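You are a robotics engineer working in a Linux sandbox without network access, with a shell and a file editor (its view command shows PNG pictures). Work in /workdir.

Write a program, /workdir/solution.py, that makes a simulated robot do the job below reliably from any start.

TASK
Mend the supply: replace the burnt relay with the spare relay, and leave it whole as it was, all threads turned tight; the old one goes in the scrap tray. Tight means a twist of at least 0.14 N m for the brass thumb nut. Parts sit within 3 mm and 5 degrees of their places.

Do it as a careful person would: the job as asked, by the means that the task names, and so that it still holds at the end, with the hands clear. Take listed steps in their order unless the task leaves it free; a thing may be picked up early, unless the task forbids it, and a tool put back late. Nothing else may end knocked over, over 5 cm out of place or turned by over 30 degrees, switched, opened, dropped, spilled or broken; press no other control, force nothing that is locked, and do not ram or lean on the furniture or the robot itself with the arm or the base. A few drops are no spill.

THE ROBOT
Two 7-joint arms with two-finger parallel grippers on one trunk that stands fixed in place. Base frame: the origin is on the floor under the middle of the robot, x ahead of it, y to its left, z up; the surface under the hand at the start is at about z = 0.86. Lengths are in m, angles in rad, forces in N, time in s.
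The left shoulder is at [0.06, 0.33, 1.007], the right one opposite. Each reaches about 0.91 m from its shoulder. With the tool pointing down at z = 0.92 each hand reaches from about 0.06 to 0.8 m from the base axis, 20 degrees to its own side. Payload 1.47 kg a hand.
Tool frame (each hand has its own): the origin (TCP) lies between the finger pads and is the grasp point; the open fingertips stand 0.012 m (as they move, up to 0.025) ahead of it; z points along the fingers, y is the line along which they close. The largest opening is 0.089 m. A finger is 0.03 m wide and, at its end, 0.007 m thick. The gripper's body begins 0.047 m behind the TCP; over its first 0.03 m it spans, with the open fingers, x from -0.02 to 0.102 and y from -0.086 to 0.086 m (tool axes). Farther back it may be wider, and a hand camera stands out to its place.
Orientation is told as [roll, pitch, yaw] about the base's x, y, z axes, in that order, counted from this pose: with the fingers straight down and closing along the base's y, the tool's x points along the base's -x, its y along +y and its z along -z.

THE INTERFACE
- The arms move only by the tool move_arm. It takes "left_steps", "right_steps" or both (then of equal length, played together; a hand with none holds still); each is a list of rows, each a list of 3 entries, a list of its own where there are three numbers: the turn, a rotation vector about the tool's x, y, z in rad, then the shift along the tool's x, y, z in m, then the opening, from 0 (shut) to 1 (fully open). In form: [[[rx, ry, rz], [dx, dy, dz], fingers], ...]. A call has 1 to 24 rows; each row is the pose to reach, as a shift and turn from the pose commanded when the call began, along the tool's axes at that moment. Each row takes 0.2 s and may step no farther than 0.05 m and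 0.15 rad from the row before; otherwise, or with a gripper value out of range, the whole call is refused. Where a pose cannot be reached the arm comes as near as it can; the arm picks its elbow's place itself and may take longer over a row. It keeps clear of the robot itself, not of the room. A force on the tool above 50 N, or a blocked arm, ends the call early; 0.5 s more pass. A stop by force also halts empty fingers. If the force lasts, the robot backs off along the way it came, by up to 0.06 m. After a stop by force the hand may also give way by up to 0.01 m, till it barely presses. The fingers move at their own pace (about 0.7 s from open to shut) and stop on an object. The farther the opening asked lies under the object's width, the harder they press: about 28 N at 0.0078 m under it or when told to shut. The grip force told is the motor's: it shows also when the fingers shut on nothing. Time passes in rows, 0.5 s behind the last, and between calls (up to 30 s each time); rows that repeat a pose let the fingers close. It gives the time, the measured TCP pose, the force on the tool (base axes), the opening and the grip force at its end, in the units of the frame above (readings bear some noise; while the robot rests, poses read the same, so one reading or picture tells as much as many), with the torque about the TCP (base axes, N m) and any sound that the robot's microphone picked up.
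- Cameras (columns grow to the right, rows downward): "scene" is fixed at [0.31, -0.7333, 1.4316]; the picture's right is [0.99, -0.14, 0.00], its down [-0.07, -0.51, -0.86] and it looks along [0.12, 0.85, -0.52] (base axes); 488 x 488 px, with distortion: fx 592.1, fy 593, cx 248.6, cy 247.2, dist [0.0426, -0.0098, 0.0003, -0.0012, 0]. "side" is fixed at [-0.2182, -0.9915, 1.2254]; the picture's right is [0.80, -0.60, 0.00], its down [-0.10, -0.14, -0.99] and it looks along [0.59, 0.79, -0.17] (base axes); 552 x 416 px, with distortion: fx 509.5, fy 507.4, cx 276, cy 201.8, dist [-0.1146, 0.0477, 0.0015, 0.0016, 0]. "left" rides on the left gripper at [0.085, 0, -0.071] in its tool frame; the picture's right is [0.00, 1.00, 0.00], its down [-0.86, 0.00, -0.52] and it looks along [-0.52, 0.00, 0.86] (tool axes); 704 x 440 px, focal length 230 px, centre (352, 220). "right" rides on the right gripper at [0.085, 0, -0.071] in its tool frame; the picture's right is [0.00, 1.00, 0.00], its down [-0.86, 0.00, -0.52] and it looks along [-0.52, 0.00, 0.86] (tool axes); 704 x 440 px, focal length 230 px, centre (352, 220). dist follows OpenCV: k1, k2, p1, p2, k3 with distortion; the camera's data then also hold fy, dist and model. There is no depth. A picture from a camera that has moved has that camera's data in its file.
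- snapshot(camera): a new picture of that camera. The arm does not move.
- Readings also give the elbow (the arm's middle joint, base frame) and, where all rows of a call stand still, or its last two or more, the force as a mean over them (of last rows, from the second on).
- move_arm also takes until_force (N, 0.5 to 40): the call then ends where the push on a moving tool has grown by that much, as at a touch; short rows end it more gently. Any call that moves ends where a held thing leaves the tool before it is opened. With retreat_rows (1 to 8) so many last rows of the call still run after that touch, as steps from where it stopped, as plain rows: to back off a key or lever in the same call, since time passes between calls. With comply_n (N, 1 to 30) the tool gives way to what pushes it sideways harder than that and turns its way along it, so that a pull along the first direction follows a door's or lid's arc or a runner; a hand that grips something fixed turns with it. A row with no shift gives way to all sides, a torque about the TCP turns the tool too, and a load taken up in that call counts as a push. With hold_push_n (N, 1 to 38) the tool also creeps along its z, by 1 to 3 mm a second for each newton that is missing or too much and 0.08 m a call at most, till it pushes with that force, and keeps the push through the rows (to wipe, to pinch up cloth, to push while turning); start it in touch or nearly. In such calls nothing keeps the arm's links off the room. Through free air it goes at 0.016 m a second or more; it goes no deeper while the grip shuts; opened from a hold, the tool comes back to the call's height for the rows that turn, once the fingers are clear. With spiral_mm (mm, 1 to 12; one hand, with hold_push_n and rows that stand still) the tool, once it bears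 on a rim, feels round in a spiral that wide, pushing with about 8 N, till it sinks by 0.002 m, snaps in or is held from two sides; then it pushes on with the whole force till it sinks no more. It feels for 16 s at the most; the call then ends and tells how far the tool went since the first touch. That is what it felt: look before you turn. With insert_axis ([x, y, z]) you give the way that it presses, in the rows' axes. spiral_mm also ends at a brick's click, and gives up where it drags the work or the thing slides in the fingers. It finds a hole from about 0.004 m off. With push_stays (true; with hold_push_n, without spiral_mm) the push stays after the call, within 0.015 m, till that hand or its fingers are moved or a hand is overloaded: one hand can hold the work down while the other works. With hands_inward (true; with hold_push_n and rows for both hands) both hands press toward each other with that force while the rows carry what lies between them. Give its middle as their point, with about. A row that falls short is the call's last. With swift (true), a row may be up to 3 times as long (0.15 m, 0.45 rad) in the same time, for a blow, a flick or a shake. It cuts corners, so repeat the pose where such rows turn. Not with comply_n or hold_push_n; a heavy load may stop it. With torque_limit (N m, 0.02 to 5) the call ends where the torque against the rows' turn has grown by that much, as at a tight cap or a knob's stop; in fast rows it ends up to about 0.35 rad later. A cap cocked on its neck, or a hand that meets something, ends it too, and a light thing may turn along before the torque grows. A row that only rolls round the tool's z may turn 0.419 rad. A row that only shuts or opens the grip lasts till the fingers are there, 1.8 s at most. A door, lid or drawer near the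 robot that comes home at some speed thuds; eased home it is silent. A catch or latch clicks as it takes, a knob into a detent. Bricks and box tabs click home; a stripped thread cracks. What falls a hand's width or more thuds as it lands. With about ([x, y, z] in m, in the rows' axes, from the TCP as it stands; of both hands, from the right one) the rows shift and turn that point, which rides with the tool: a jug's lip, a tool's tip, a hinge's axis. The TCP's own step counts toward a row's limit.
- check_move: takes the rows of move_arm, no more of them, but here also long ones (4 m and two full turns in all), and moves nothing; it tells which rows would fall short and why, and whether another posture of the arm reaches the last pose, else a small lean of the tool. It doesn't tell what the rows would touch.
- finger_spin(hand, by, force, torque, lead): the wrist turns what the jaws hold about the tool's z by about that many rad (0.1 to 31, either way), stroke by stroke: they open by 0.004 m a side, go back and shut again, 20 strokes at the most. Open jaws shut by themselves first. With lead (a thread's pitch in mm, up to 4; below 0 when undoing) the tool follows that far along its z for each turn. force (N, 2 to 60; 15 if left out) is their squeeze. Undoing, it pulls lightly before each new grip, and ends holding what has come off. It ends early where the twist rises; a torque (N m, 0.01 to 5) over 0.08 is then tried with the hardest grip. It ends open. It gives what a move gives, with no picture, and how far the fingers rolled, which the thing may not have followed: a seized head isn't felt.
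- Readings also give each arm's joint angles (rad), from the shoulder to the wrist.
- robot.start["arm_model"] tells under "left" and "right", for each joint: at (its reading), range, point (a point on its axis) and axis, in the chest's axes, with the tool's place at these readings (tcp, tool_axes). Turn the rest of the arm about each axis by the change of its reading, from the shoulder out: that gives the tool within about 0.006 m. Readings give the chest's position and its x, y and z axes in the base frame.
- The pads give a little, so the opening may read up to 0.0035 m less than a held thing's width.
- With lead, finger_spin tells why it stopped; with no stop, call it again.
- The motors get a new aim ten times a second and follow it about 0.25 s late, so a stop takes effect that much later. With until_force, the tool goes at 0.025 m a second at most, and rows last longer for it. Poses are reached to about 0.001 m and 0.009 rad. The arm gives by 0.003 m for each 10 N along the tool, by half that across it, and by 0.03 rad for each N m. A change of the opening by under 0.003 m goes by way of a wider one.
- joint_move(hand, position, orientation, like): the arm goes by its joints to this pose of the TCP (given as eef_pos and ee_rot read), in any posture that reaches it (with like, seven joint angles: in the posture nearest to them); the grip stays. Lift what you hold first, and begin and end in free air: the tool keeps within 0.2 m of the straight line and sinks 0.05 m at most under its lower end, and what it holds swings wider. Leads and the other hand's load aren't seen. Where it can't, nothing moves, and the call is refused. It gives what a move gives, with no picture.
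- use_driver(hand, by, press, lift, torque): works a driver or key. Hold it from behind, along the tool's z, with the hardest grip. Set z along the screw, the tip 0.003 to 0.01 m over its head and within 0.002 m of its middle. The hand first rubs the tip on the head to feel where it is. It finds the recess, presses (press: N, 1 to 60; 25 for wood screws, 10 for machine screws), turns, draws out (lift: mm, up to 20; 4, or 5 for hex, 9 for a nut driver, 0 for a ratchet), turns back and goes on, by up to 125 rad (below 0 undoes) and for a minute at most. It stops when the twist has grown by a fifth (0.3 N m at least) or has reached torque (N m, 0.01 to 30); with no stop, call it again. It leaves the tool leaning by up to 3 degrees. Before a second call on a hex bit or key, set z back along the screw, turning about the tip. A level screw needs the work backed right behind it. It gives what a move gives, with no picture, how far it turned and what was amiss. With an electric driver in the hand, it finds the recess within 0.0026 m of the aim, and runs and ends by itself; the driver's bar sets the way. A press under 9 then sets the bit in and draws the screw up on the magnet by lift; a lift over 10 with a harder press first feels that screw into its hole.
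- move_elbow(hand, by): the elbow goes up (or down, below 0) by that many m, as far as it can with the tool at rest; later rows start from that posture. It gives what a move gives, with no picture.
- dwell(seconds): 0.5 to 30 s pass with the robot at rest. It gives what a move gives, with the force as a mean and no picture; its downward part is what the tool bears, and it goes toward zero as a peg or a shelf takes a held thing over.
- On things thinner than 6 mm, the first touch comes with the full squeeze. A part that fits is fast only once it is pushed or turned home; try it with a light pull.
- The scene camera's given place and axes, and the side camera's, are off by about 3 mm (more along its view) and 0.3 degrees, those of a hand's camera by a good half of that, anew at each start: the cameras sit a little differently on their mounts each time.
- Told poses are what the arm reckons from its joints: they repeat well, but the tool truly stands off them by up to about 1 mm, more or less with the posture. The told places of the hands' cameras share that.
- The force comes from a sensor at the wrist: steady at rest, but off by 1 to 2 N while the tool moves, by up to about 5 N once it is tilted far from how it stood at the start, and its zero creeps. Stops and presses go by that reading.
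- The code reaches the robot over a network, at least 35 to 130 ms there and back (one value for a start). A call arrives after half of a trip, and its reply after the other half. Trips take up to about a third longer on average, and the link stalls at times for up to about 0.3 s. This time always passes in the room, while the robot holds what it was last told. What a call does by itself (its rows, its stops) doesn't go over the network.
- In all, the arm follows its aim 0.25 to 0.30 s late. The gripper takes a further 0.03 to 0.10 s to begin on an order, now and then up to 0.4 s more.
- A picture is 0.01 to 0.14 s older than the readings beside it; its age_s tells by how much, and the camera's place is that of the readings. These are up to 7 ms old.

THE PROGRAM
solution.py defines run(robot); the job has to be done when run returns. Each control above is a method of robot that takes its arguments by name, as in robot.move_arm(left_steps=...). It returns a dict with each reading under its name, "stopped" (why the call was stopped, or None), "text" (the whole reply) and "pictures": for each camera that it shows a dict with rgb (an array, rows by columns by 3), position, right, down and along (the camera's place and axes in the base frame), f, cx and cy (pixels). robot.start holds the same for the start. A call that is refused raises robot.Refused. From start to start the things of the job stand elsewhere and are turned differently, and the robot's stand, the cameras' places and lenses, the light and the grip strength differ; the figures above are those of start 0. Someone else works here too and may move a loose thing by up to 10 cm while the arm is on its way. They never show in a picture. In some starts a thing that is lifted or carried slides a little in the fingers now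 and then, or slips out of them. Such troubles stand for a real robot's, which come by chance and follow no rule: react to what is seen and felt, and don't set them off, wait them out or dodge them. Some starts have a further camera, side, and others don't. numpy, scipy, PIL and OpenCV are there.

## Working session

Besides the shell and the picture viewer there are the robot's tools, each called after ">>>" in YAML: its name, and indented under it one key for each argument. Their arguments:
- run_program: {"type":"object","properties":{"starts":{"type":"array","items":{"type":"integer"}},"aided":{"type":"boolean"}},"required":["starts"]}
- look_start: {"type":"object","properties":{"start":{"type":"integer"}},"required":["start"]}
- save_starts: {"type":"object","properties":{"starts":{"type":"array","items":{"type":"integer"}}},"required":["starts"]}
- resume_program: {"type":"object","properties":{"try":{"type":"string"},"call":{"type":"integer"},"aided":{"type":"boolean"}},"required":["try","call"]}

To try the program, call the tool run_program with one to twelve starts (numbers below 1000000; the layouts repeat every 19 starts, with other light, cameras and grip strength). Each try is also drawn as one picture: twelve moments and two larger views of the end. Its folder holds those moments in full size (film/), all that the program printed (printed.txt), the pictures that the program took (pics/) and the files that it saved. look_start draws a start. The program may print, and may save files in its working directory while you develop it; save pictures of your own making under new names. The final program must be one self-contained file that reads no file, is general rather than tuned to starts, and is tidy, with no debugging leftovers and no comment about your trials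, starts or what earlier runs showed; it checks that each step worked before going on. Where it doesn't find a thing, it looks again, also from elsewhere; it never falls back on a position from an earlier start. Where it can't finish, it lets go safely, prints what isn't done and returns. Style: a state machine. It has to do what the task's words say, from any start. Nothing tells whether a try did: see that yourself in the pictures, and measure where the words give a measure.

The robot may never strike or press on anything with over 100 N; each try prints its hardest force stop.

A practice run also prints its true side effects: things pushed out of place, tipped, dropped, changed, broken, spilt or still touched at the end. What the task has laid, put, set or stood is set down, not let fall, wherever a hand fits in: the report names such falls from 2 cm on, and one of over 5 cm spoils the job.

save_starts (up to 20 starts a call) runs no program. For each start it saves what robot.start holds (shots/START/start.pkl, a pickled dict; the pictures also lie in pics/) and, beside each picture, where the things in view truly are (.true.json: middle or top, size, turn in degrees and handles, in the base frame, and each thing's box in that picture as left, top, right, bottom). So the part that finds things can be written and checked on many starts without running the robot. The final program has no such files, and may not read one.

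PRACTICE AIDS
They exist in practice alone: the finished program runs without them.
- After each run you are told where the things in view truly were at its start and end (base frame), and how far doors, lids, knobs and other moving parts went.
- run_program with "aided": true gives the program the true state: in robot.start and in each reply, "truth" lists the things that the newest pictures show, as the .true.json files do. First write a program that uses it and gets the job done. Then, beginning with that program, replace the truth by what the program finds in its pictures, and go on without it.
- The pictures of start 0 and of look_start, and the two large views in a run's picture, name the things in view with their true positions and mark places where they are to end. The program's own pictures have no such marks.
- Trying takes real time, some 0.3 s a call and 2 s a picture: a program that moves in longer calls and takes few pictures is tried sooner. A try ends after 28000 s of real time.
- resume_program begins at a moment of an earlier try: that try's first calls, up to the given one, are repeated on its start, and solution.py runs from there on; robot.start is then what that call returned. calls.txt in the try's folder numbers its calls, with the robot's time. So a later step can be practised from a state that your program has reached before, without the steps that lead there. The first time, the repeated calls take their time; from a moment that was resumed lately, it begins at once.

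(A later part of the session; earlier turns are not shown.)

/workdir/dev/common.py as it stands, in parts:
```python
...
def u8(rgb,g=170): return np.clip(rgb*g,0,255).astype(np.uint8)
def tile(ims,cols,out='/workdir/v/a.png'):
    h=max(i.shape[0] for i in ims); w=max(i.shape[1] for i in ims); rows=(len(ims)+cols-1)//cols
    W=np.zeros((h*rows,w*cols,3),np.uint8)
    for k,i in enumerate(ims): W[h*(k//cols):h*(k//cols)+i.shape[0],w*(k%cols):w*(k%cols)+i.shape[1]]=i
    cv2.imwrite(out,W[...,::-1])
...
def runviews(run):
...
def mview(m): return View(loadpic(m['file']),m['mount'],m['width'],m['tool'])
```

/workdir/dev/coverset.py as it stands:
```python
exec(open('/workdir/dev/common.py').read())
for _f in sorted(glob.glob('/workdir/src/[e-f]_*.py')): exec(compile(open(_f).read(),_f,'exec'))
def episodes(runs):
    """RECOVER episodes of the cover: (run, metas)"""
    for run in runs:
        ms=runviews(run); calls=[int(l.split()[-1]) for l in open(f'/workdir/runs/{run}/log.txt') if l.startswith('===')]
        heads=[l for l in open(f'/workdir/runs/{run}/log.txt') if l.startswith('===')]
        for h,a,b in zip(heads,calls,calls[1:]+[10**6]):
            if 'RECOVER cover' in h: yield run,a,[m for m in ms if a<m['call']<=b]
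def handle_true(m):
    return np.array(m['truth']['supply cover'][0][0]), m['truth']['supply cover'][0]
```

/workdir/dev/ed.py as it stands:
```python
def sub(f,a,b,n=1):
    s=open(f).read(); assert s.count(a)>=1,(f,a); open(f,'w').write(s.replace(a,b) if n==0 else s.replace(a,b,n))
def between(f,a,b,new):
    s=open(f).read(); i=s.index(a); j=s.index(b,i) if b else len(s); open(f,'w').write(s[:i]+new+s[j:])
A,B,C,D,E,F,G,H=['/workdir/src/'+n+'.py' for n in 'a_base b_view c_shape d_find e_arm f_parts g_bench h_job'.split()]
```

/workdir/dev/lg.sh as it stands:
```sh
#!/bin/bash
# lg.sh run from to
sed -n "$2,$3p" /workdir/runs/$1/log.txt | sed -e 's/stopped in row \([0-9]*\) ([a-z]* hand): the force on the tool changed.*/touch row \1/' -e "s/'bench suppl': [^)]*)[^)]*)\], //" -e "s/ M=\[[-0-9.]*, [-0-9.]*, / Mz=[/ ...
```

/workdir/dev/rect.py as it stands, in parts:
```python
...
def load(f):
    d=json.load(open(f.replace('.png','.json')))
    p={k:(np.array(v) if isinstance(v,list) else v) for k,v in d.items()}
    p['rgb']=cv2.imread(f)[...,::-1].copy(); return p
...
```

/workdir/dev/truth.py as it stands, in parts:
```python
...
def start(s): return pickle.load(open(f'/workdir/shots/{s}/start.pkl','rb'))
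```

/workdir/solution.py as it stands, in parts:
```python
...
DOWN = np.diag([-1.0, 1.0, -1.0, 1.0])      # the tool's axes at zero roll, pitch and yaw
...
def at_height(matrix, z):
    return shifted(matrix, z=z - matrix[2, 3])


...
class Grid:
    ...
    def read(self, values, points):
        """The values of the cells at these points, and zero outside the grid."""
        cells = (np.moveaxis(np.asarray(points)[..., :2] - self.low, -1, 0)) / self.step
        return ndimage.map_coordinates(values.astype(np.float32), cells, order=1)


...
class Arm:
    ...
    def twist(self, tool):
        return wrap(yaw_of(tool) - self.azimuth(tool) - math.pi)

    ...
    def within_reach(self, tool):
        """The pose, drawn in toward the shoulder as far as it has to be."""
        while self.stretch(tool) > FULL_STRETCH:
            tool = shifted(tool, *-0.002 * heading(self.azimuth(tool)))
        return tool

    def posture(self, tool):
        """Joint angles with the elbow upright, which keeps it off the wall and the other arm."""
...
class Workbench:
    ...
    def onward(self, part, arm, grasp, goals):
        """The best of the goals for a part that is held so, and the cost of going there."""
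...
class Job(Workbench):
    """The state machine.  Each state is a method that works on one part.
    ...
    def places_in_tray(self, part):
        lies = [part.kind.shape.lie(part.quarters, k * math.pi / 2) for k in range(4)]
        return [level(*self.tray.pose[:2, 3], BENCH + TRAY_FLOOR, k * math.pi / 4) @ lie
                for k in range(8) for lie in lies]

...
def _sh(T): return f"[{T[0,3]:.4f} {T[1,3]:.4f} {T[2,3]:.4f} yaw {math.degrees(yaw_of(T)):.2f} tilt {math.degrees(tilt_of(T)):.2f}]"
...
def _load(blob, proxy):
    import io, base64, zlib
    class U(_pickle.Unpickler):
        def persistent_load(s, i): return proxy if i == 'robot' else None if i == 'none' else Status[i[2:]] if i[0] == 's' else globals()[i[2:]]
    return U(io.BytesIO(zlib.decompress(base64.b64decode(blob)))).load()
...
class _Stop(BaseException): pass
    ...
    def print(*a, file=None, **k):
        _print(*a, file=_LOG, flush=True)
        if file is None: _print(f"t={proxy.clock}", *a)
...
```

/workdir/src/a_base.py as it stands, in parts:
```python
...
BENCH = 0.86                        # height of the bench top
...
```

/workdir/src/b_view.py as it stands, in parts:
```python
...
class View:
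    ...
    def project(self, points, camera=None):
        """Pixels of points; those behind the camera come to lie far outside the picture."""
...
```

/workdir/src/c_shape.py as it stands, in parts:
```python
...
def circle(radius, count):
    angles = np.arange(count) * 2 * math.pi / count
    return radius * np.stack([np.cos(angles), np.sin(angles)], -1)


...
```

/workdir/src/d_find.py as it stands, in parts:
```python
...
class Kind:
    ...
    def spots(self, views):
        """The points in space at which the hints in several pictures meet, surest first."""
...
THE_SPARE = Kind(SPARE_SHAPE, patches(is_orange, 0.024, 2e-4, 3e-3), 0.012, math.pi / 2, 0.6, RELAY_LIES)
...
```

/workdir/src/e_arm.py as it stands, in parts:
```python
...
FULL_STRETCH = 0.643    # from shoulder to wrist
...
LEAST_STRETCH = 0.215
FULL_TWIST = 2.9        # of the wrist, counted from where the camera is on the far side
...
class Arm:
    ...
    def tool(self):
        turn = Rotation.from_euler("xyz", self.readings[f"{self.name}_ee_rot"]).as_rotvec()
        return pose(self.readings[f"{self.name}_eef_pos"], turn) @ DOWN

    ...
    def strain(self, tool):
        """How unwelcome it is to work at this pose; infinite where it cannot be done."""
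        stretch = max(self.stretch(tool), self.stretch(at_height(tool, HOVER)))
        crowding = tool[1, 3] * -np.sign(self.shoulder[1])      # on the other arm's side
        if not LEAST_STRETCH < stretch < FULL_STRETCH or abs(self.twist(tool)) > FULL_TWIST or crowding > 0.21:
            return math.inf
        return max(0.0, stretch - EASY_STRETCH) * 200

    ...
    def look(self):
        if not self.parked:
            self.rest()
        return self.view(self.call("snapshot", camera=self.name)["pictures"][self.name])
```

>>> run_program:
  starts: [17,18,19,23,24,30,31,33]
  aided: true

```text
start 17: the program ran to its end; ended at 1373 s after 738 calls; force stops 0; side effects: none; picture: runs/033_start17/film.png
truly, at the start (base frame, m): bench supply case middle [0.543, -0.058, 0.898], turned -111.0 degrees; supply cover middle [0.55, -0.061, 0.935], turned -111.0 degrees; spare relay middle [0.579, -0.277, 0.881], turned -13.0 degrees; brass thumb nut middle [0.581, 0.019, 0.933], turned -111.0 degrees; brass thumb nut middle [0.519, -0.142, 0.933], turned -111.0 degrees; burnt relay middle [0.537, -0.095, 0.894], turned -111.0 degrees; scrap top [0.499, 0.23, 0.864], turned -90.0 degrees; scrap tray middle [0.499, 0.23, 0.875], turned -90.0 degrees
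truly, at the end (base frame, m): bench supply case middle [0.542, -0.06, 0.898], turned -111.0 degrees; supply cover middle [0.55, -0.062, 0.935], turned -111.0 degrees; spare relay middle [0.537, -0.097, 0.895], turned -111.0 degrees; brass thumb nut middle [0.58, 0.018, 0.933], turned 123.0 degrees; brass thumb nut middle [0.518, -0.143, 0.933], turned 112.0 degrees; burnt relay middle [0.497, 0.229, 0.885], turned -135.0 degrees; scrap top [0.499, 0.23, 0.864], turned -90.0 degrees; scrap tray middle [0.499, 0.23, 0.875], turned -90.0 degrees
t=243.2 PARK_COVER: the cover slipped out of the fingers.
t=265.5   ->LOOS tilt 26/26 z0.914 err 9
t=311.6 PARK_COVER: the cover slipped out of the fingers.
t=333.1   ->LOOS tilt 25/25 z0.913 err 9
t=456.2 SCRAP_RELAY: the burnt relay slipped out of the fingers.
t=481.9   ->LOOS tilt 180/0 z0.881 err 2
t=576.7 PLUG_SPARE: the spare relay slipped out of the fingers.
t=598.7   ->LOOS tilt 170/90 z0.884 err 7
t=688.7   ->LOOS tilt 90/90 z0.874 err 4
t=771.1   ->LOOS tilt 90/90 z0.874 err 3
t=847.9   ->LOOS tilt 0/0 z0.881 err 3
t=945.0 FIT_COVER: the cover slipped out of the fingers.
t=966.2   ->LOOS tilt 0/0 z0.871 err 8
t=1202.9 A nut is on its seat and bears a twist of 0.27 N m.
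t=1353.0 A nut is on its seat and bears a twist of 0.21 N m.
t=1372.8 The supply is mended.

start 18: the program ran to its end; ended at 1655 s after 811 calls; force stops 0; side effects: none; picture: runs/033_start18/film.png
truly, at the start (base frame, m): bench supply case middle [0.48, -0.033, 0.898], turned -80.0 degrees; supply cover middle [0.488, -0.031, 0.935], turned -80.0 degrees; spare relay middle [0.418, -0.2, 0.881], turned 167.0 degrees; brass thumb nut middle [0.473, 0.053, 0.933], turned -80.0 degrees; brass thumb nut middle [0.503, -0.116, 0.933], turned -80.0 degrees; burnt relay middle [0.494, -0.067, 0.894], turned -80.0 degrees; scrap top [0.399, 0.18, 0.864], turned -90.0 degrees; scrap tray middle [0.399, 0.18, 0.875], turned -90.0 degrees
truly, at the end (base frame, m): bench supply case middle [0.478, -0.033, 0.898], turned -81.0 degrees; supply cover middle [0.487, -0.031, 0.935], turned -81.0 degrees; spare relay middle [0.491, -0.068, 0.895], turned -81.0 degrees; brass thumb nut middle [0.472, 0.053, 0.933], turned 171.0 degrees; brass thumb nut middle [0.499, -0.117, 0.933], turned 153.0 degrees; burnt relay middle [0.389, 0.152, 0.878], turned -80.0 degrees; scrap top [0.398, 0.18, 0.864], turned -90.0 degrees; scrap tray middle [0.398, 0.18, 0.875], turned -90.0 degrees
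t=248.8 PARK_COVER: the cover slipped out of the fingers.
t=271.3   ->LOOS tilt 26/26 z0.914 err 9
t=320.1 PARK_COVER: the cover slipped out of the fingers.
t=395.4   ->LOOS tilt 0/0 z0.871 err 8
t=462.2 SCRAP_RELAY: the burnt relay slipped out of the fingers.
t=481.7   ->SCRA tilt 90/90 z0.878 err 3
t=522.4 PLUG_SPARE: the spare relay is not where it was.
t=540.6   ->LOOS tilt 90/90 z0.87 err 4
t=599.5 PLUG_SPARE: the spare relay slipped out of the fingers.
t=620.5   ->LOOS tilt 90/90 z0.87 err 3
t=669.2 PLUG_SPARE: the fingers did not close on the spare relay.
t=695.4   ->LOOS tilt 90/90 z0.87 err 3
t=747.9 PLUG_SPARE: the spare relay slipped out of the fingers.
t=768.9   ->LOOS tilt 90/90 z0.873 err 4
t=862.2   ->LOOS tilt 90/90 z0.87 err 3
t=1159.1   ->LOST tilt 0/0 z0.881 err 3
t=1159.1 RECOVER: the spare relay is nowhere to be seen.
t=1201.6   ->LOOS tilt 0/0 z0.881 err 3
t=1484.9 A nut is on its seat and bears a twist of 0.28 N m.
t=1635.1 A nut is on its seat and bears a twist of 0.26 N m.
t=1655.0 The supply is mended.

start 19: the program ran to its end; ended at 1575 s after 848 calls; force stops 0; side effects: none; picture: runs/033_start19/film.png
truly, at the start (base frame, m): bench supply case middle [0.492, -0.072, 0.898], turned -112.0 degrees; supply cover middle [0.499, -0.075, 0.935], turned -112.0 degrees; spare relay middle [0.47, -0.222, 0.881], turned 164.0 degrees; brass thumb nut middle [0.531, 0.005, 0.933], turned -112.0 degrees; brass thumb nut middle [0.467, -0.155, 0.933], turned -112.0 degrees; burnt relay middle [0.486, -0.108, 0.894], turned -112.0 degrees; scrap top [0.399, 0.13, 0.864], turned -90.0 degrees; scrap tray middle [0.399, 0.13, 0.875], turned -90.0 degrees; supply leaflet middle [0.746, 0.048, 0.993], turned -91.0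 degrees
truly, at the end (base frame, m): bench supply case middle [0.491, -0.073, 0.898], turned -112.0 degrees; supply cover middle [0.5, -0.076, 0.935], turned -111.0 degrees; spare relay middle [0.486, -0.11, 0.895], turned 69.0 degrees; brass thumb nut middle [0.53, 0.004, 0.933], turned 101.0 degrees; brass thumb nut middle [0.467, -0.156, 0.933], turned -117.0 degrees; burnt relay middle [0.4, 0.132, 0.885], turned -45.0 degrees; scrap top [0.399, 0.13, 0.864], turned -90.0 degrees
t=241.4 PARK_COVER: the cover slipped out of the fingers.
t=264.8   ->FITT tilt 0/0 z0.935 err 8
t=368.8 SCRAP_RELAY: the burnt relay slipped out of the fingers.
t=391.3   ->LOOS tilt 180/0 z0.885 err 3
t=477.6 PLUG_SPARE: the spare relay slipped out of the fingers.
t=500.6   ->LOOS tilt 90/86 z0.875 err 3
t=586.6   ->LOOS tilt 90/90 z0.874 err 4
t=660.4   ->LOOS tilt 90/90 z0.874 err 3
t=740.7   ->LOOS tilt 90/90 z0.874 err 4
t=814.8   ->LOOS tilt 0/0 z0.881 err 3
t=893.0 PLUG_SPARE: the spare relay is not seen to be home.
t=916.3   ->FITT tilt 0/3 z0.895 err 3
t=1162.9 A nut is on its seat and bears a twist of 0.24 N m.
t=1223.5 TIGHTEN_NUT: the fingers did not close on the nut.
t=1242.1   ->LOOS tilt 180/180 z0.866 err 1
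t=1304.9   ->LOOS tilt 180/180 z0.866 err 1
t=1355.4   ->LOOS tilt 90/90 z0.871 err 1
t=1406.9   ->LOOS tilt 0/0 z0.866 err 2
t=1557.1 A nut is on its seat and bears a twist of 0.25 N m.
t=1575.2 The supply is mended.

start 23: the program ran to its end; ended at 520 s after 285 calls; force stops 0; side effects: none; picture: runs/033_start23/film.png
truly, at the start (base frame, m): bench supply case middle [0.611, -0.101, 0.898], turned -84.0 degrees; supply cover middle [0.618, -0.1, 0.935], turned -84.0 degrees; spare relay middle [0.393, 0.01, 0.881], turned 107.0 degrees; brass thumb nut middle [0.609, -0.015, 0.933], turned -84.0 degrees; brass thumb nut middle [0.628, -0.186, 0.933], turned -84.0 degrees; scrap top [0.499, 0.28, 0.864], turned -90.0 degrees; scrap tray middle [0.499, 0.28, 0.875], turned -90.0 degrees
truly, at the end (base frame, m): bench supply case middle [0.61, -0.101, 0.898], turned -84.0 degrees; supply cover middle [0.501, -0.301, 0.871], turned -41.0 degrees; spare relay middle [0.393, 0.01, 0.881], turned 107.0 degrees; brass thumb nut middle [0.559, 0.169, 0.866], turned -120.0 degrees; brass thumb nut middle [0.454, -0.093, 0.866], turned -151.0 degrees; burnt relay middle [0.435, 0.131, 0.87], turned 153.0 degrees; scrap top [0.499, 0.28, 0.864], turned -90.0 degrees; scrap tray middle [0.499, 0.28, 0.875], turned -90.0 degrees
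t=244.8 PARK_COVER: the cover slipped out of the fingers.
t=262.4   ->LOOS tilt 12/13 z0.94 err 8
t=387.7 SCRAP_RELAY: the burnt relay slipped out of the fingers.
t=451.9   ->LOOS tilt 90/90 z0.87 err 3
t=500.5 SCRAP_RELAY: joint_move was refused: it found no way there; nothing moved.
t=500.5 SCRAP_RELAY: joint_move was refused: it found no way there; nothing moved.
t=500.5 SCRAP_RELAY: joint_move was refused: it found no way there; nothing moved.
t=500.5 SCRAP_RELAY: joint_move was refused: it found no way there; nothing moved.
t=520.1 Not done: the burnt relay is not in the scrap tray; the spare relay is not plugged in; the cover is not on; a thumb nut is not tight.

start 24: the program ran to its end; ended at 1395 s after 788 calls; force stops 0; side effects: none; picture: runs/033_start24/film.png
truly, at the start (base frame, m): bench supply case middle [0.542, -0.014, 0.898], turned -27.0 degrees; supply cover middle [0.545, -0.007, 0.935], turned -27.0 degrees; spare relay middle [0.525, -0.222, 0.881], turned -124.0 degrees; brass thumb nut middle [0.469, 0.032, 0.933], turned -27.0 degrees; brass thumb nut middle [0.622, -0.046, 0.933], turned -27.0 degrees; burnt relay middle [0.577, -0.023, 0.894], turned -27.0 degrees; scrap top [0.499, 0.23, 0.864], turned -90.0 degrees; scrap tray middle [0.499, 0.23, 0.875], turned -90.0 degrees
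truly, at the end (base frame, m): bench supply case middle [0.539, -0.017, 0.898], turned -29.0 degrees; supply cover middle [0.543, -0.01, 0.935], turned -28.0 degrees; spare relay middle [0.575, -0.027, 0.894], turned 151.0 degrees; brass thumb nut middle [0.468, 0.031, 0.933], turned 164.0 degrees; brass thumb nut middle [0.619, -0.052, 0.933], turned 136.0 degrees; burnt relay middle [0.478, 0.221, 0.874], turned 32.0 degrees; scrap top [0.498, 0.234, 0.864], turned -90.0 degrees; scrap tray middle [0.498, 0.234, 0.875], turned -90.0 degrees
t=235.5 PARK_COVER: the cover slipped out of the fingers.
t=251.7   ->LOOS tilt 5/5 z0.882 err 8
t=335.1 SCRAP_RELAY: the burnt relay slipped out of the fingers.
t=367.2   ->SCRA tilt 90/90 z0.874 err 3
t=408.6 PLUG_SPARE: the spare relay is not where it was.
t=426.7   ->LOOS tilt 90/90 z0.87 err 3
t=485.6 PLUG_SPARE: the spare relay slipped out of the fingers.
t=504.1   ->LOOS tilt 90/90 z0.874 err 4
t=583.4   ->LOOS tilt 90/90 z0.874 err 3
t=661.0   ->LOOS tilt 0/0 z0.881 err 3
t=813.2 FIT_COVER: the cover did not go over the studs.
t=830.3   ->LOOS tilt 0/0 z0.871 err 8
t=906.5 START_NUT: the nut is not where it was.
t=923.2   ->LOOS tilt 180/180 z0.866 err 1
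t=981.4   ->LOOS tilt 180/180 z0.867 err 2
t=1030.1   ->LOOS tilt 90/90 z0.871 err 1
t=1080.7   ->LOOS tilt 0/0 z0.866 err 2
t=1226.1 A nut is on its seat and bears a twist of 0.30 N m.
t=1372.0 A nut is on its seat and bears a twist of 0.23 N m.
t=1394.7 The supply is mended.

start 30: the program ran to its end; ended at 1081 s after 623 calls; force stops 0; side effects: none; picture: runs/033_start30/film.png
truly, at the start (base frame, m): bench supply case middle [0.591, -0.087, 0.898], turned -110.0 degrees; supply cover middle [0.598, -0.09, 0.935], turned -110.0 degrees; spare relay middle [0.731, -0.086, 0.881], turned -69.0 degrees; brass thumb nut middle [0.628, -0.009, 0.933], turned -110.0 degrees; brass thumb nut middle [0.568, -0.171, 0.933], turned -110.0 degrees; scrap top [0.689, 0.184, 0.864], turned -20.0 degrees; scrap tray middle [0.689, 0.184, 0.875], turned -20.0 degrees
truly, at the end (base frame, m): bench supply case middle [0.59, -0.086, 0.898], turned -111.0 degrees; supply cover middle [0.598, -0.089, 0.935], turned -111.0 degrees; spare relay middle [0.585, -0.123, 0.894], turned -111.0 degrees; brass thumb nut middle [0.628, -0.009, 0.933], turned 146.0 degrees; brass thumb nut middle [0.566, -0.169, 0.933], turned 132.0 degrees; burnt relay middle [0.687, 0.18, 0.885], turned -45.0 degrees; scrap top [0.689, 0.184, 0.864], turned -20.0 degrees
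t=215.4 PARK_NUT: the nut slipped out of the fingers.
t=237.7   ->LOOS tilt 0/0 z0.866 err 2
t=266.4 PARK_COVER: the cover slipped out of the fingers.
t=289.4   ->FITT tilt 0/0 z0.935 err 8
t=384.4 PULL_RELAY: the supply was not where the left camera looked for it.
t=441.9 SCRAP_RELAY: the burnt relay slipped out of the fingers.
t=479.4   ->LOOS tilt 180/0 z0.901 err 3
t=587.0 PLUG_SPARE: the spare relay slipped out of the fingers.
t=606.5   ->LOOS tilt 0/0 z0.881 err 3
t=911.3 A nut is on its seat and bears a twist of 0.23 N m.
t=1059.0 A nut is on its seat and bears a twist of 0.23 N m.
t=1081.4 The supply is mended.

start 31: the program ran to its end; ended at 1091 s after 623 calls; force stops 0; side effects: none; picture: runs/033_start31/film.png
truly, at the start (base frame, m): bench supply case middle [0.645, 0.107, 0.898], turned -105.0 degrees; supply cover middle [0.653, 0.105, 0.935], turned -105.0 degrees; spare relay middle [0.628, -0.198, 0.881], turned -42.0 degrees; brass thumb nut middle [0.675, 0.188, 0.933], turned -105.0 degrees; brass thumb nut middle [0.631, 0.022, 0.933], turned -105.0 degrees; scrap top [0.549, 0.33, 0.864], turned -90.0 degrees; scrap tray middle [0.549, 0.33, 0.875], turned -90.0 degrees
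truly, at the end (base frame, m): bench supply case middle [0.645, 0.107, 0.898], turned -105.0 degrees; supply cover middle [0.652, 0.105, 0.935], turned -105.0 degrees; spare relay middle [0.644, 0.07, 0.894], turned 75.0 degrees; brass thumb nut middle [0.674, 0.188, 0.933], turned 0.0 degrees; brass thumb nut middle [0.631, 0.021, 0.933], turned -5.0 degrees; burnt relay middle [0.55, 0.33, 0.885], turned 135.0 degrees; scrap top [0.549, 0.33, 0.864], turned -90.0 degrees; scrap tray middle [0.549, 0.33, 0.875], turned -90.0 degrees
t=292.2 PARK_COVER: the cover slipped out of the fingers.
t=364.9   ->FITT tilt 0/0 z0.935 err 8
t=457.4 SCRAP_RELAY: the burnt relay slipped out of the fingers.
t=487.9   ->LOOS tilt 180/180 z0.881 err 4
t=602.2 PLUG_SPARE: the spare relay slipped out of the fingers.
t=619.0   ->LOOS tilt 0/0 z0.884 err 3
t=932.7 A nut is on its seat and bears a twist of 0.20 N m.
t=1076.1 A nut is on its seat and bears a twist of 0.24 N m.
t=1090.9 The supply is mended.

start 33: the program ran to its end; ended at 1357 s after 803 calls; force stops 0; side effects: none; picture: runs/033_start33/film.png
truly, at the start (base frame, m): bench supply case middle [0.503, 0.03, 0.898], turned -68.0 degrees; supply cover middle [0.51, 0.033, 0.935], turned -68.0 degrees; spare relay middle [0.492, -0.117, 0.881], turned 98.0 degrees; brass thumb nut middle [0.479, 0.113, 0.933], turned -68.0 degrees; brass thumb nut middle [0.542, -0.047, 0.933], turned -68.0 degrees; burnt relay middle [0.523, 0.0, 0.894], turned -68.0 degrees; scrap top [0.449, 0.23, 0.864], turned -90.0 degrees; scrap tray middle [0.449, 0.23, 0.875], turned -90.0 degrees
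truly, at the end (base frame, m): bench supply case middle [0.502, 0.03, 0.898], turned -69.0 degrees; supply cover middle [0.51, 0.033, 0.935], turned -69.0 degrees; spare relay middle [0.522, -0.001, 0.894], turned 111.0 degrees; brass thumb nut middle [0.479, 0.113, 0.933], turned -175.0 degrees; brass thumb nut middle [0.54, -0.048, 0.933], turned -178.0 degrees; burnt relay middle [0.448, 0.23, 0.885], turned -45.0 degrees; scrap top [0.449, 0.23, 0.864], turned -90.0 degrees; scrap tray middle [0.449, 0.23, 0.875], turned -90.0 degrees
t=215.3 PARK_NUT: the nut slipped out of the fingers.
t=233.1   ->LOOS tilt 180/180 z0.866 err 1
t=264.8 PARK_COVER: the cover slipped out of the fingers.
t=286.5   ->LOOS tilt 11/11 z0.943 err 8
t=414.4 SCRAP_RELAY: the burnt relay slipped out of the fingers.
t=486.3   ->LOOS tilt 180/0 z0.885 err 3
t=531.6 SCRAP_RELAY: the fingers did not close on the burnt relay.
t=559.3   ->LOOS tilt 180/0 z0.885 err 4
t=657.9 PLUG_SPARE: the spare relay slipped out of the fingers.
t=675.4   ->LOOS tilt 0/0 z0.891 err 3
t=959.7 A nut is on its seat and bears a twist of 0.25 N m.
t=1009.1   ->LOOS tilt 180/180 z0.866 err 1
t=1058.8   ->LOOS tilt 90/90 z0.871 err 2
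t=1123.4   ->LOOS tilt 90/90 z0.871 err 1
t=1181.6   ->LOOS tilt 0/0 z0.866 err 2
t=1337.3 A nut is on its seat and bears a twist of 0.20 N m.
t=1356.6 The supply is mended.
```

```bash
cd /workdir; n=$(grep -n "REFUSED" runs/033_start23/log.txt | head -1 | cut -d: -f1); dev/lg.sh 033_start23 $((n-20)) $((n+4)) 210 | grep -v SNAP; tail -22 runs/033_start23/log.txt | grep -v SNAP | sed -e 's/ F=.*//' | cut -c1-170
```

```text
    lying_at s=0.77 n=208
    examine burnt relay [0.505 0.191 0.86 ] -> [0.4942 0.1612 0.8703 yaw -86.88 tilt 90.00]
    locate burnt relay -> [0.4942 0.1612 0.8703 yaw -86.88 tilt 90.00] centre [0.4929 0.1852 0.8703] axis [-0.05  1.   -0.  ]
  ->LOOS tilt 90/90 z0.87 err 3
=== SCRAP_RELAY burnt relay t=451.9 call 257
    grasp burnt relay left [0.0167 -0.0000 0.0150 yaw 180.00 tilt 90.00] clear 16.6
  258 t=483.2 move_ l {n: 1, rz: 0.0, d: [0.0, 0.0, 0.0], o: np.float64(42.0)} p=[0.4968, 0.2095, 1.0053] r=[0.002, -0.002, -1.147] F=[0.1, -0.1, 0.3] Mz=[0.01] w=0.042 g=0.1
  259 t=487.8 joint l {} p=[0.4936, 0.1764, 0.9853] r=[0.002, -0.004, 1.623] F=[0.6, 0.1, 0.3] Mz=[0.01] w=0.042 g=0.0
    near THE_BURNT from [0.4942 0.1612 0.8703 yaw -86.88 tilt 90.00] -> [0.4938 0.1610 0.8703 yaw -87.14 tilt 90.00] s=0.83 n=56 d=0.28
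  262 t=491.7 move_ l {until_force: 6.0, n: 10, rz: 0.004, d: [0.7, 0.4, 48.2], o: np.float64(42.0)} p=[0.4931, 0.1759, 0.937] r=[0.001, 0.005, 1.625] F=[0.3, -0.2, 0.3] Mz=[0.03] w=0.042 g=0.1
    near THE_BURNT from [0.4938 0.1610 0.8703 yaw -87.14 tilt 90.00] -> [0.4938 0.1611 0.8703 yaw -87.73 tilt 90.00] s=0.86 n=56 d=0.23
  265 t=495.6 move_ l {until_force: 6.0, n: 10, rz: 0.015, d: [-0.4, 0.0, 45.4], o: np.float64(42.0)} p=[0.4934, 0.1757, 0.8918] r=[0.0, 0.005, 1.608] F=[0.2, 0.0, 0.6] Mz=[0.02] w=0.042 g=0.1
  266 t=496.4 move_ l {n: 1, rz: -0.002, d: [-0.4, 0.2, 0.8], o: np.float64(42.0)} p=[0.4929, 0.1764, 0.8903] r=[-0.005, -0.005, 1.608] F=[0.2, -0.2, 0.2] Mz=[0.01] w=0.042 g=0.0
  267 t=497.2 move_ l {n: 1, rz: -0.002, d: [0.3, -0.2, 1.3], o: np.float64(42.0)} p=[0.4932, 0.1758, 0.8892] r=[0.003, -0.003, 1.607] F=[0.2, 0.2, 0.4] Mz=[0.03] w=0.042 g=0.0
  268 t=498.0 move_ l {n: 1, rz: -0.003, d: [-0.3, 0.0, 2.2], o: np.float64(42.0)} p=[0.4933, 0.1763, 0.8873] r=[0.0, 0.005, 1.616] F=[0.3, -0.1, 0.4] Mz=[0.01] w=0.042 g=0.1
  269 t=499.1 move_ l {n: 1, rz: 0.0, d: [0.0, 0.0, 0.0], o: 0.0} p=[0.4933, 0.1766, 0.8872] r=[0.0, 0.005, 1.618] F=[0.4, 0.1, 0.3] Mz=[0.02] w=0.0279 g=27.7
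  270 t=500.5 move_ l {n: 4, rz: 0.0, d: [0.5, 0.0, -97.8], o: 0.0} p=[0.4924, 0.1761, 0.9852] r=[0.002, 0.005, 1.618] F=[0.3, -0.2, -0.3] Mz=[0.01] w=0.0279 g=27.8
   REFUSED joint_move it found no way there; nothing moved
SCRAP_RELAY: joint_move was refused: it found no way there; nothing moved.
=== SCRAP_RELAY burnt relay t=500.5 call 270
   REFUSED joint_move it found no way there; nothing moved
SCRAP_RELAY: joint_move was refused: it found no way there; nothing moved.
SCRAP_RELAY: joint_move was refused: it found no way there; nothing moved.
=== SCRAP_RELAY burnt relay t=500.5 call 270
   REFUSED joint_move it found no way there; nothing moved
SCRAP_RELAY: joint_move was refused: it found no way there; nothing moved.
=== SCRAP_RELAY burnt relay t=500.5 call 270
   REFUSED joint_move it found no way there; nothing moved
SCRAP_RELAY: joint_move was refused: it found no way there; nothing moved.
    free_place burnt relay -> [0.4592 0.1188 0.8703 yaw -27.88 tilt 90.00]
  271 t=503.5 joint l {} p=[0.4455, 0.1262, 0.9846] r=[0.0, 0.005, 2.656]
  272 t=507.7 move_ l {'until_force': 5.0, 'n': 18, 'rz': -0.006, 'd': [-0.3, 0.1, 89.4], 'o': 0.0} p=[0.4458, 0.1257, 0.8953] r=[0.0, 0.005, 2.672]
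  273 t=510.0 move_ l {'until_force': 3.0, 'n': 14, 'rz': -0.0, 'd': [-0.1, 0.0, 20.0], 'o': 0.0} p=[0.4463, 0.1257, 0.8872] r=[0.0, 0.005, 2.672]
      > stopped in row 9 (left hand): the force on the tool changed by as much as was asked; the commanded pose now lies on the row's line, as far along as the tool got
  274 t=511.0 move_ l {'n': 1, 'rz': 0.0, 'd': [0.0, 0.0, 0.0], 'o': 41.9} p=[0.4463, 0.1257, 0.8872] r=[0.0, 0.005, 2.672]
  275 t=512.4 move_ l {'n': 4, 'rz': -0.0, 'd': [0.5, 0.0, -97.8], 'o': 41.9} p=[0.4454, 0.1262, 0.9844] r=[0.0, 0.005, 2.672]
  276 t=513.4 move_ l {'n': 1, 'rz': 0.0, 'd': [0.0, 0.0, 0.0], 'o': 48.0} p=[0.4456, 0.1261, 0.9849] r=[0.0, 0.007, 2.672]
  277 t=515.0 joint l {} p=[0.4307, 0.1974, 1.0794] r=[-0.002, -0.002, -2.67]
  278 t=516.7 joint l {} p=[0.415, 0.2688, 1.1756] r=[0.004, 0.002, -1.705]
  279 t=518.4 joint l {} p=[0.4004, 0.3406, 1.2707] r=[0.002, 0.001, -0.705]
  280 t=519.4 move_ r {'n': 1, 'rz': 0.0, 'd': [0.0, 0.0, 0.0], 'o': 34.3} p=[0.4004, -0.3398, 1.27] r=[0.0, 0.005, 0.712]
  281 t=520.1 move_ r {'n': 1, 'rz': -0.0, 'd': [0.4, 0.1, 0.0], 'o': 34.3} p=[0.4003, -0.3398, 1.27] r=[0.0, 0.005, 0.712]
Not done: the burnt relay is not in the scrap tray; the spare relay is not plugged in; the cover is not on; a thumb nut is not tight.
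END 520.1 {'bench supply case': [([0.61, -0.101, 0.898], -84.0, 0)], 'supply cover': [([0.501, -0.301, 0.871], -41.0, 0)], 'spare relay': [([0.393, 0.01, 0.881], 107.0, 0
```

```bash
cd /workdir && for r in 17 18; do n=$(grep -n "PARK_COVER: the cover slipped" runs/033_start$r/log.txt | sed -n 2p | cut -d: -f1); dev/lg.sh 033_start$r $((n-8)) $n 220 | grep -v SNAP; done
```

```text
  162 t=303.7 move_ r {until_force: 6.0, n: 10, rz: -0.002, d: [22.2, -0.1, 44.5], o: np.float64(28.0)} p=[0.4845, -0.2181, 0.9355] r=[0.0, -0.452, 1.243] F=[-0.5, -0.5, -0.2] Mz=[0.0] w=0.028 g=0.1
  163 t=304.5 move_ r {n: 1, rz: -0.0, d: [0.3, -0.6, 1.0], o: np.float64(28.0)} p=[0.4861, -0.2186, 0.9349] r=[-0.002, -0.44, 1.243] F=[-0.7, -0.7, 0.0] Mz=[-0.01] w=0.028 g=0.2
  164 t=305.4 move_ r {n: 1, rz: -0.0, d: [1.0, 1.1, 2.3], o: np.float64(28.0)} p=[0.4845, -0.2178, 0.9323] r=[-0.002, -0.452, 1.243] F=[-0.8, -0.4, -0.2] Mz=[-0.02] w=0.028 g=0.0
  165 t=306.3 move_ r {n: 1, rz: -0.0, d: [0.9, -0.7, 1.6], o: np.float64(28.0)} p=[0.485, -0.2187, 0.93] r=[0.0, -0.452, 1.243] F=[-0.6, -0.6, -0.1] Mz=[-0.01] w=0.028 g=0.1
  166 t=307.3 move_ r {n: 1, rz: 0.0, d: [0.0, 0.0, 0.0], o: 0.0} p=[0.485, -0.2187, 0.9302] r=[0.0, -0.452, 1.243] F=[-0.8, -0.7, 0.2] Mz=[-0.03] w=0.0141 g=27.4
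    free_place cover -> [0.4540 -0.2860 0.8600 yaw 96.37 tilt 0.00]
  167 t=309.5 move_ r {n: 4, rz: 0.0, d: [-40.6, 0.0, -83.7], o: 0.0} p=[0.4851, -0.2192, 1.0237] r=[0.002, -0.448, 1.241] F=[-0.5, -0.5, -0.1] Mz=[-0.02] w=0.0 g=23.1
  169 t=311.6 move_ r {n: 1, rz: 0.0, d: [0.0, 0.0, 0.0], o: 35.0} p=[0.4851, -0.219, 1.0232] r=[0.004, -0.45, 1.241] F=[-0.9, -0.9, -0.1] Mz=[-0.02] w=0.0347 g=0.0
PARK_COVER: the cover slipped out of the fingers.
  163 t=310.6 move_ r {n: 1, rz: -0.002, d: [0.2, -0.0, 0.8], o: np.float64(28.0)} p=[0.491, -0.2003, 0.9344] r=[-0.003, -0.449, 1.499] F=[-0.8, -1.0, -0.6] Mz=[-0.02] w=0.0281 g=0.1
  164 t=311.5 move_ r {n: 1, rz: 0.001, d: [0.7, 0.3, 1.9], o: np.float64(28.0)} p=[0.4906, -0.1995, 0.9329] r=[-0.005, -0.449, 1.499] F=[-0.7, -1.1, -0.3] Mz=[-0.01] w=0.0281 g=0.0
  165 t=312.4 move_ r {n: 1, rz: 0.001, d: [1.6, -0.2, 2.0], o: np.float64(28.0)} p=[0.4908, -0.2006, 0.9296] r=[0.005, -0.445, 1.494] F=[-1.0, -1.1, -0.6] Mz=[-0.02] w=0.0281 g=0.1
  166 t=313.7 move_ r {n: 1, rz: 0.0, d: [0.0, 0.0, 0.0], o: 0.0} p=[0.491, -0.2006, 0.9298] r=[0.004, -0.445, 1.496] F=[-1.1, -1.3, -0.4] Mz=[-0.01] w=0.014 g=28.1
    free_place cover -> [0.4860 -0.3340 0.8600 yaw 44.46 tilt 0.00]
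  167 t=315.8 move_ r {n: 4, rz: -0.0, d: [-40.0, 0.3, -83.9], o: 0.0} p=[0.4903, -0.2008, 1.0227] r=[0.005, -0.443, 1.495] F=[-0.7, -1.2, -2.9] Mz=[-0.02] w=0.014 g=27.8
  168 t=317.5 joint r {} p=[0.4858, -0.3348, 1.0233] r=[0.002, 0.0, 0.775] F=[-0.5, 0.0, -0.3] Mz=[0.01] w=0.0 g=22.7
  170 t=320.1 move_ r {n: 1, rz: 0.0, d: [0.0, 0.0, 0.0], o: 35.0} p=[0.4859, -0.3347, 1.0232] r=[0.003, 0.001, 0.775] F=[-0.1, 0.3, -0.4] Mz=[0.01] w=0.0347 g=0.0
PARK_COVER: the cover slipped out of the fingers.
```

```bash
cd /workdir && grep -c REFUSED runs/*/log.txt | grep -v ":0"; sed -n 268,278p runs/033_start23/calls.txt | cut -c1-300; cat > /tmp/a.py <<'E'
import sys; sys.path.insert(0,'/workdir')
exec(open('/workdir/runs/033_start23/solution.py').read())
d,_,n,tr=_load(open('/workdir/runs/033_start23/state_270.txt').read(),None)
job=Job.__new__(Job); job.__dict__.update(d)
arm=job.arms[1]; part=job.burnt
goal,c=job.onward(part,arm,arm.grasp,job.places_in_tray(part))
t=arm.within_reach(at_height(goal@arm.grasp,arm.cruise))
print(_sh(arm.tool),arm.twist(arm.tool),'->',_sh(t),arm.twist(t),np.round(arm.posture(t),2),arm.readings['left_joint angles'] if 'left_joint angles' in arm.readings else [k for k in arm.readings])
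print(Rotation.from_matrix((t @ DOWN)[:3, :3]).as_euler("xyz"))
E
python3 /tmp/a.py; python3 - <<'E'
import pickle
s=pickle.load(open('/workdir/shots/0/start.pkl','rb'))
print([j['range'] for j in s['arm_model']['left']['joints']] if 'joints' in s['arm_model']['left'] else s['arm_model']['left'])
E
```

```text
runs/022_start12/log.txt:1
runs/033_start23/log.txt:4
268 498.0 s move_arm
269 499.1 s move_arm
270 500.5 s move_arm
271 503.5 s joint_move
272 507.7 s move_arm
273 510.0 s move_arm
274 511.0 s move_arm
275 512.4 s move_arm
276 513.4 s move_arm
277 515.0 s joint_move
278 516.7 s joint_move
[0.4924 0.1761 0.9852 yaw 92.70 tilt 0.31] -1.1816632637260591 -> [0.4906 0.2806 0.9850 yaw 134.57 tilt 0.29] -0.6788448176970476 [ 0.11  1.14  0.    2.02  0.   -0.03 -0.68] [0.236, -0.047, 0.101, 2.04, 0.01, 1.147, -1.19]
[-3.14157903 -0.00499338 -0.79294453]
{'at': [0.81018, -0.3077, -0.17645, 1.77867, -0.05533, 1.66627, -2.50367], 'range': [[-3.05433, 3.05433], [-2.02458, 2.05949], [-3.05433, 3.05433], [-0.05236, 3.15905], [-3.05433, 3.05433], [-1.65806, 3.10669], [-3.05433, 3.05433]], 'point': [[0.06, 0.33, 0.0], [0.06, 0.33, 0.0], [-0.0012, 0.3943, 0.2792], [0.0395, 0.365, 0.2949], [0.3101, 0.17, 0.4045], [0.3101, 0.17, 0.4045], [0.3714, 0.125, 0.3075]], 'axis': [[0.0, 0.0, -1.0], [0.7244, 0.6894, 0.0], [0.2088, -0.2194, -0.953], [0.5978, 0.7999, -0.0532], [-0.8004, 0.5918, -0.0951], [0.5944, 0.8042, 0.0019], [-0.0009, -0.0017, 1.0]], 'slides': [False, False, False, False, False, False, False], 'tcp': [0.3715, 0.1252, 0.1577], 'tool_axes': [[-1.0, -0.0014, -0.0009], [-0.0014, 1.0, 0.0017], [0.0009, 0.0017, -1.0]]}
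```

```bash
cd /workdir && cat > /tmp/e.py <<'E'
exec(open('/workdir/dev/ed.py').read())
sub(E,'''        if not LEAST_STRETCH < stretch < FULL_STRETCH or abs(self.twist(tool)) > FULL_TWIST or crowding > 0.21:
''','''        if (not LEAST_STRETCH < stretch < FULL_STRETCH or abs(self.twist(tool)) > FULL_TWIST
                or crowding > 0.21 or tool[2, 2] > 0):
''')
E
python3 /tmp/e.py; grep -B3 -A1 REFUSED runs/022_start12/log.txt | cut -c1-150; echo; grep -n -E "===|locate|examine|lying_at|grasp |free_place|###|^[A-Z_]+:" runs/033_start18/log.txt | cut -c1-165 | sed -n '/PLUG_SPARE/,/FIT_COVER/p' | head -90
```

```text
d=0.48 az=-0.5 skew=0 stretch 0.217 0.565
   start err 0.7 0.005 None 1.3s j=[-0.43, 0.18, -0.08, 2.88, -0.02, -1.02, 0.02] el=[0.15, -0.38, 1.29]
   end err 1.3 0.004 None 3.5s j=[-0.42, 0.53, -0.11, 1.44, 0.04, 1.64, -0.04] el=[0.24, -0.41, 1.23]
   REFUSED joint_move it found no way there; nothing moved
d=0.44 az=-0.5 skew=0 stretch 0.179 0.527 joint_move was refused: it found no way there; nothing moved

265:=== PLUG_SPARE spare relay t=481.7 call 243
266:    grasp spare relay right [0.0000 0.0000 0.0470 yaw 180.00 tilt 0.00] clear 33.5
273:PLUG_SPARE: the spare relay is not where it was.
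274:=== RECOVER spare relay t=522.4 call 249
287:    lying_at s=0.86 n=224
288:    examine spare relay [ 0.392 -0.196  0.864] -> [0.4147 -0.2004 0.8703 yaw -13.86 tilt 90.00]
289:    locate spare relay -> [0.4147 -0.2004 0.8703 yaw -13.86 tilt 90.00] centre [ 0.3914 -0.1947  0.8703] axis [-0.97  0.24  0.  ]
291:=== PLUG_SPARE spare relay t=540.6 call 266
292:    grasp spare relay right [0.0167 -0.0000 0.0240 yaw 180.00 tilt 90.00] clear 19.8
307:    free_place spare relay -> [0.5239 -0.5357 0.8703 yaw -23.91 tilt 90.00]
313:### DROP PLUG_SPARE [0.4204 -0.2165 0.9683 yaw -12.72 tilt 89.66]
315:PLUG_SPARE: the spare relay slipped out of the fingers.
316:=== RECOVER spare relay t=599.5 call 287
329:    lying_at s=0.92 n=224
330:    examine spare relay [ 0.401 -0.256  0.865] -> [0.4165 -0.2709 0.8703 yaw -44.97 tilt 90.00]
331:    locate spare relay -> [0.4165 -0.2709 0.8703 yaw -44.97 tilt 90.00] centre [ 0.3995 -0.2539  0.8703] axis [-0.71  0.71 -0.  ]
333:=== PLUG_SPARE spare relay t=620.5 call 304
334:    grasp spare relay right [0.0167 0.0000 0.0240 yaw 180.00 tilt 90.00] clear 16.4
349:PLUG_SPARE: the fingers did not close on the spare relay.
350:=== RECOVER spare relay t=669.2 call 318
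365:    lying_at s=0.78 n=224
366:    examine spare relay [ 0.339 -0.232  0.878] -> [0.3554 -0.2500 0.8703 yaw -45.83 tilt 90.00]
367:    locate spare relay -> [0.3554 -0.2500 0.8703 yaw -45.83 tilt 90.00] centre [ 0.3387 -0.2328  0.8703] axis [-0.7   0.72 -0.  ]
369:=== PLUG_SPARE spare relay t=695.4 call 338
370:    grasp spare relay right [0.0167 -0.0000 0.0240 yaw 180.00 tilt 90.00] clear 19.8
383:    free_place spare relay -> [0.5239 -0.5357 0.8703 yaw -23.91 tilt 90.00]
388:PLUG_SPARE: the spare relay slipped out of the fingers.
389:=== RECOVER spare relay t=747.9 call 354
402:    lying_at s=0.98 n=224
403:    examine spare relay [ 0.392 -0.328  0.89 ] -> [0.4104 -0.3487 0.8703 yaw -44.17 tilt 90.00]
404:    locate spare relay -> [0.4104 -0.3487 0.8703 yaw -44.17 tilt 90.00] centre [ 0.3932 -0.3319  0.8703] axis [-0.72  0.7   0.  ]
406:=== PLUG_SPARE spare relay t=768.9 call 371
407:    grasp spare relay right [0.0167 0.0000 0.0240 yaw -0.00 tilt 90.00] clear 13.7
420:    free_place spare relay -> [0.5239 -0.5357 0.8703 yaw -23.91 tilt 90.00]
429:=== RECOVER spare relay t=830.5 call 390
446:    lying_at s=0.78 n=224
447:    examine spare relay [ 0.496 -0.525  0.874] -> [0.5195 -0.5358 0.8703 yaw -24.13 tilt 90.00]
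448:    locate spare relay -> [0.5195 -0.5358 0.8703 yaw -24.13 tilt 90.00] centre [ 0.4976 -0.5259  0.8703] axis [-0.91  0.41 -0.  ]
450:=== TURN_UP spare relay t=862.2 call 413
465:=== RECOVER spare relay t=916.0 call 426
485:    lying_at NONE
486:    examine spare relay [ 0.723 -0.581  0.879] -> NONE
506:    lying_at NONE
507:    examine spare relay [ 0.703 -0.58   0.899] -> NONE
541:    lying_at NONE
542:    examine spare relay [ 0.717 -0.554  0.889] -> NONE
550:RECOVER: the spare relay is nowhere to be seen.
551:=== RECOVER spare relay t=1159.1 call 529
573:    lying_at s=0.91 n=224
574:    examine spare relay [ 0.496 -0.525  0.894] -> [0.4983 -0.5267 0.8600 yaw -24.05 tilt 0.00]
575:    locate spare relay -> [0.4983 -0.5267 0.8600 yaw -24.05 tilt 0.00] centre [ 0.4983 -0.5267  0.884 ] axis [0. 0. 1.]
577:=== PLUG_SPARE spare relay t=1201.6 call 558
578:    grasp spare relay right [0.0000 0.0000 0.0470 yaw 180.00 tilt 0.00] clear 140.1
618:=== FIT_COVER cover t=1281.6 call 591
```

```bash
cd /workdir && cat > /tmp/a.py <<'E'
exec(open('/workdir/dev/coverset.py').read())
ms=[m for m in runviews('033_start18') if 426<m['call']<=529]
c=np.array((0.498,-0.527,0.884)); ims=[]; look=[]
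for m in ms:
    if abs(m['tool'][2,3]-1.1)>0.01: continue
    v=mview(m); z=BENCH+0.02; look.append(v)
    hs=THE_SPARE.hints(v,z); eye=v.camera[:3,3]; ds=[]
    im=u8(v.rgb).copy()
    for x,y,_ in hs:
        w=np.array((x,y,z+0.024))-eye; w/=np.linalg.norm(w); ds.append(round(1000*np.linalg.norm(np.cross(w,c-eye))))
        cv2.circle(im,tuple(v.project(np.array((x,y,z+0.024))).astype(int)),12,(0,255,0),1)
    print(m['call'],np.round(m['tool'][:3,3],3),ds,[np.round(s,3).tolist() for s in THE_SPARE.spots(look[-6:])][:4])
    ims.append(cv2.resize(im,None,fx=0.65,fy=0.65))
tile(ims[:6],3)
E
python3 /tmp/a.py
```

```text
430 [ 0.498 -0.5    1.1  ] [178] []
433 [ 0.498 -0.5    1.1  ] [191] []
436 [ 0.498 -0.5    1.1  ] [] []
439 [ 0.498 -0.5    1.1  ] [195, 182] [[0.723, -0.581, 0.879]]
457 [ 0.498 -0.5    1.1  ] [166, 135, 257] [[0.723, -0.581, 0.879], [0.693, -0.638, 0.91]]
461 [ 0.5 -0.3  1.1] [2] [[0.723, -0.581, 0.879], [0.693, -0.638, 0.91]]
464 [ 0.5 -0.3  1.1] [201, 189, 395, 364] [[0.723, -0.581, 0.878], [0.695, -0.559, 0.917], [0.693, -0.638, 0.91], [0.703, -0.58, 0.899]]
484 [ 0.501 -0.3    1.1  ] [] [[0.693, -0.638, 0.91], [0.723, -0.581, 0.878], [0.703, -0.58, 0.899], [0.343, -0.129, 0.868]]
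488 [ 0.501 -0.051  1.1  ] [185, 166] [[0.703, -0.581, 0.894], [0.727, -0.58, 0.876], [0.693, -0.638, 0.91], [0.736, -0.647, 0.856]]
491 [ 0.5  -0.05  1.1 ] [206, 189] [[0.722, -0.572, 0.881], [0.704, -0.589, 0.887], [0.343, -0.129, 0.868], [0.695, -0.536, 0.915]]
494 [ 0.5  -0.05  1.1 ] [476] [[0.722, -0.572, 0.881], [0.704, -0.589, 0.887], [0.695, -0.536, 0.915], [0.717, -0.554, 0.889]]
501 [0.5 0.2 1.1] [677] [[0.722, -0.572, 0.881], [0.704, -0.589, 0.887], [0.695, -0.536, 0.915], [0.717, -0.554, 0.889]]
504 [0.5 0.2 1.1] [] [[0.717, -0.554, 0.889], [0.675, -0.485, 0.932], [0.702, -0.586, 0.889]]
529 [0.5 0.2 1.1] [680] [[0.717, -0.554, 0.889], [0.675, -0.485, 0.932], [0.702, -0.586, 0.889]]
```

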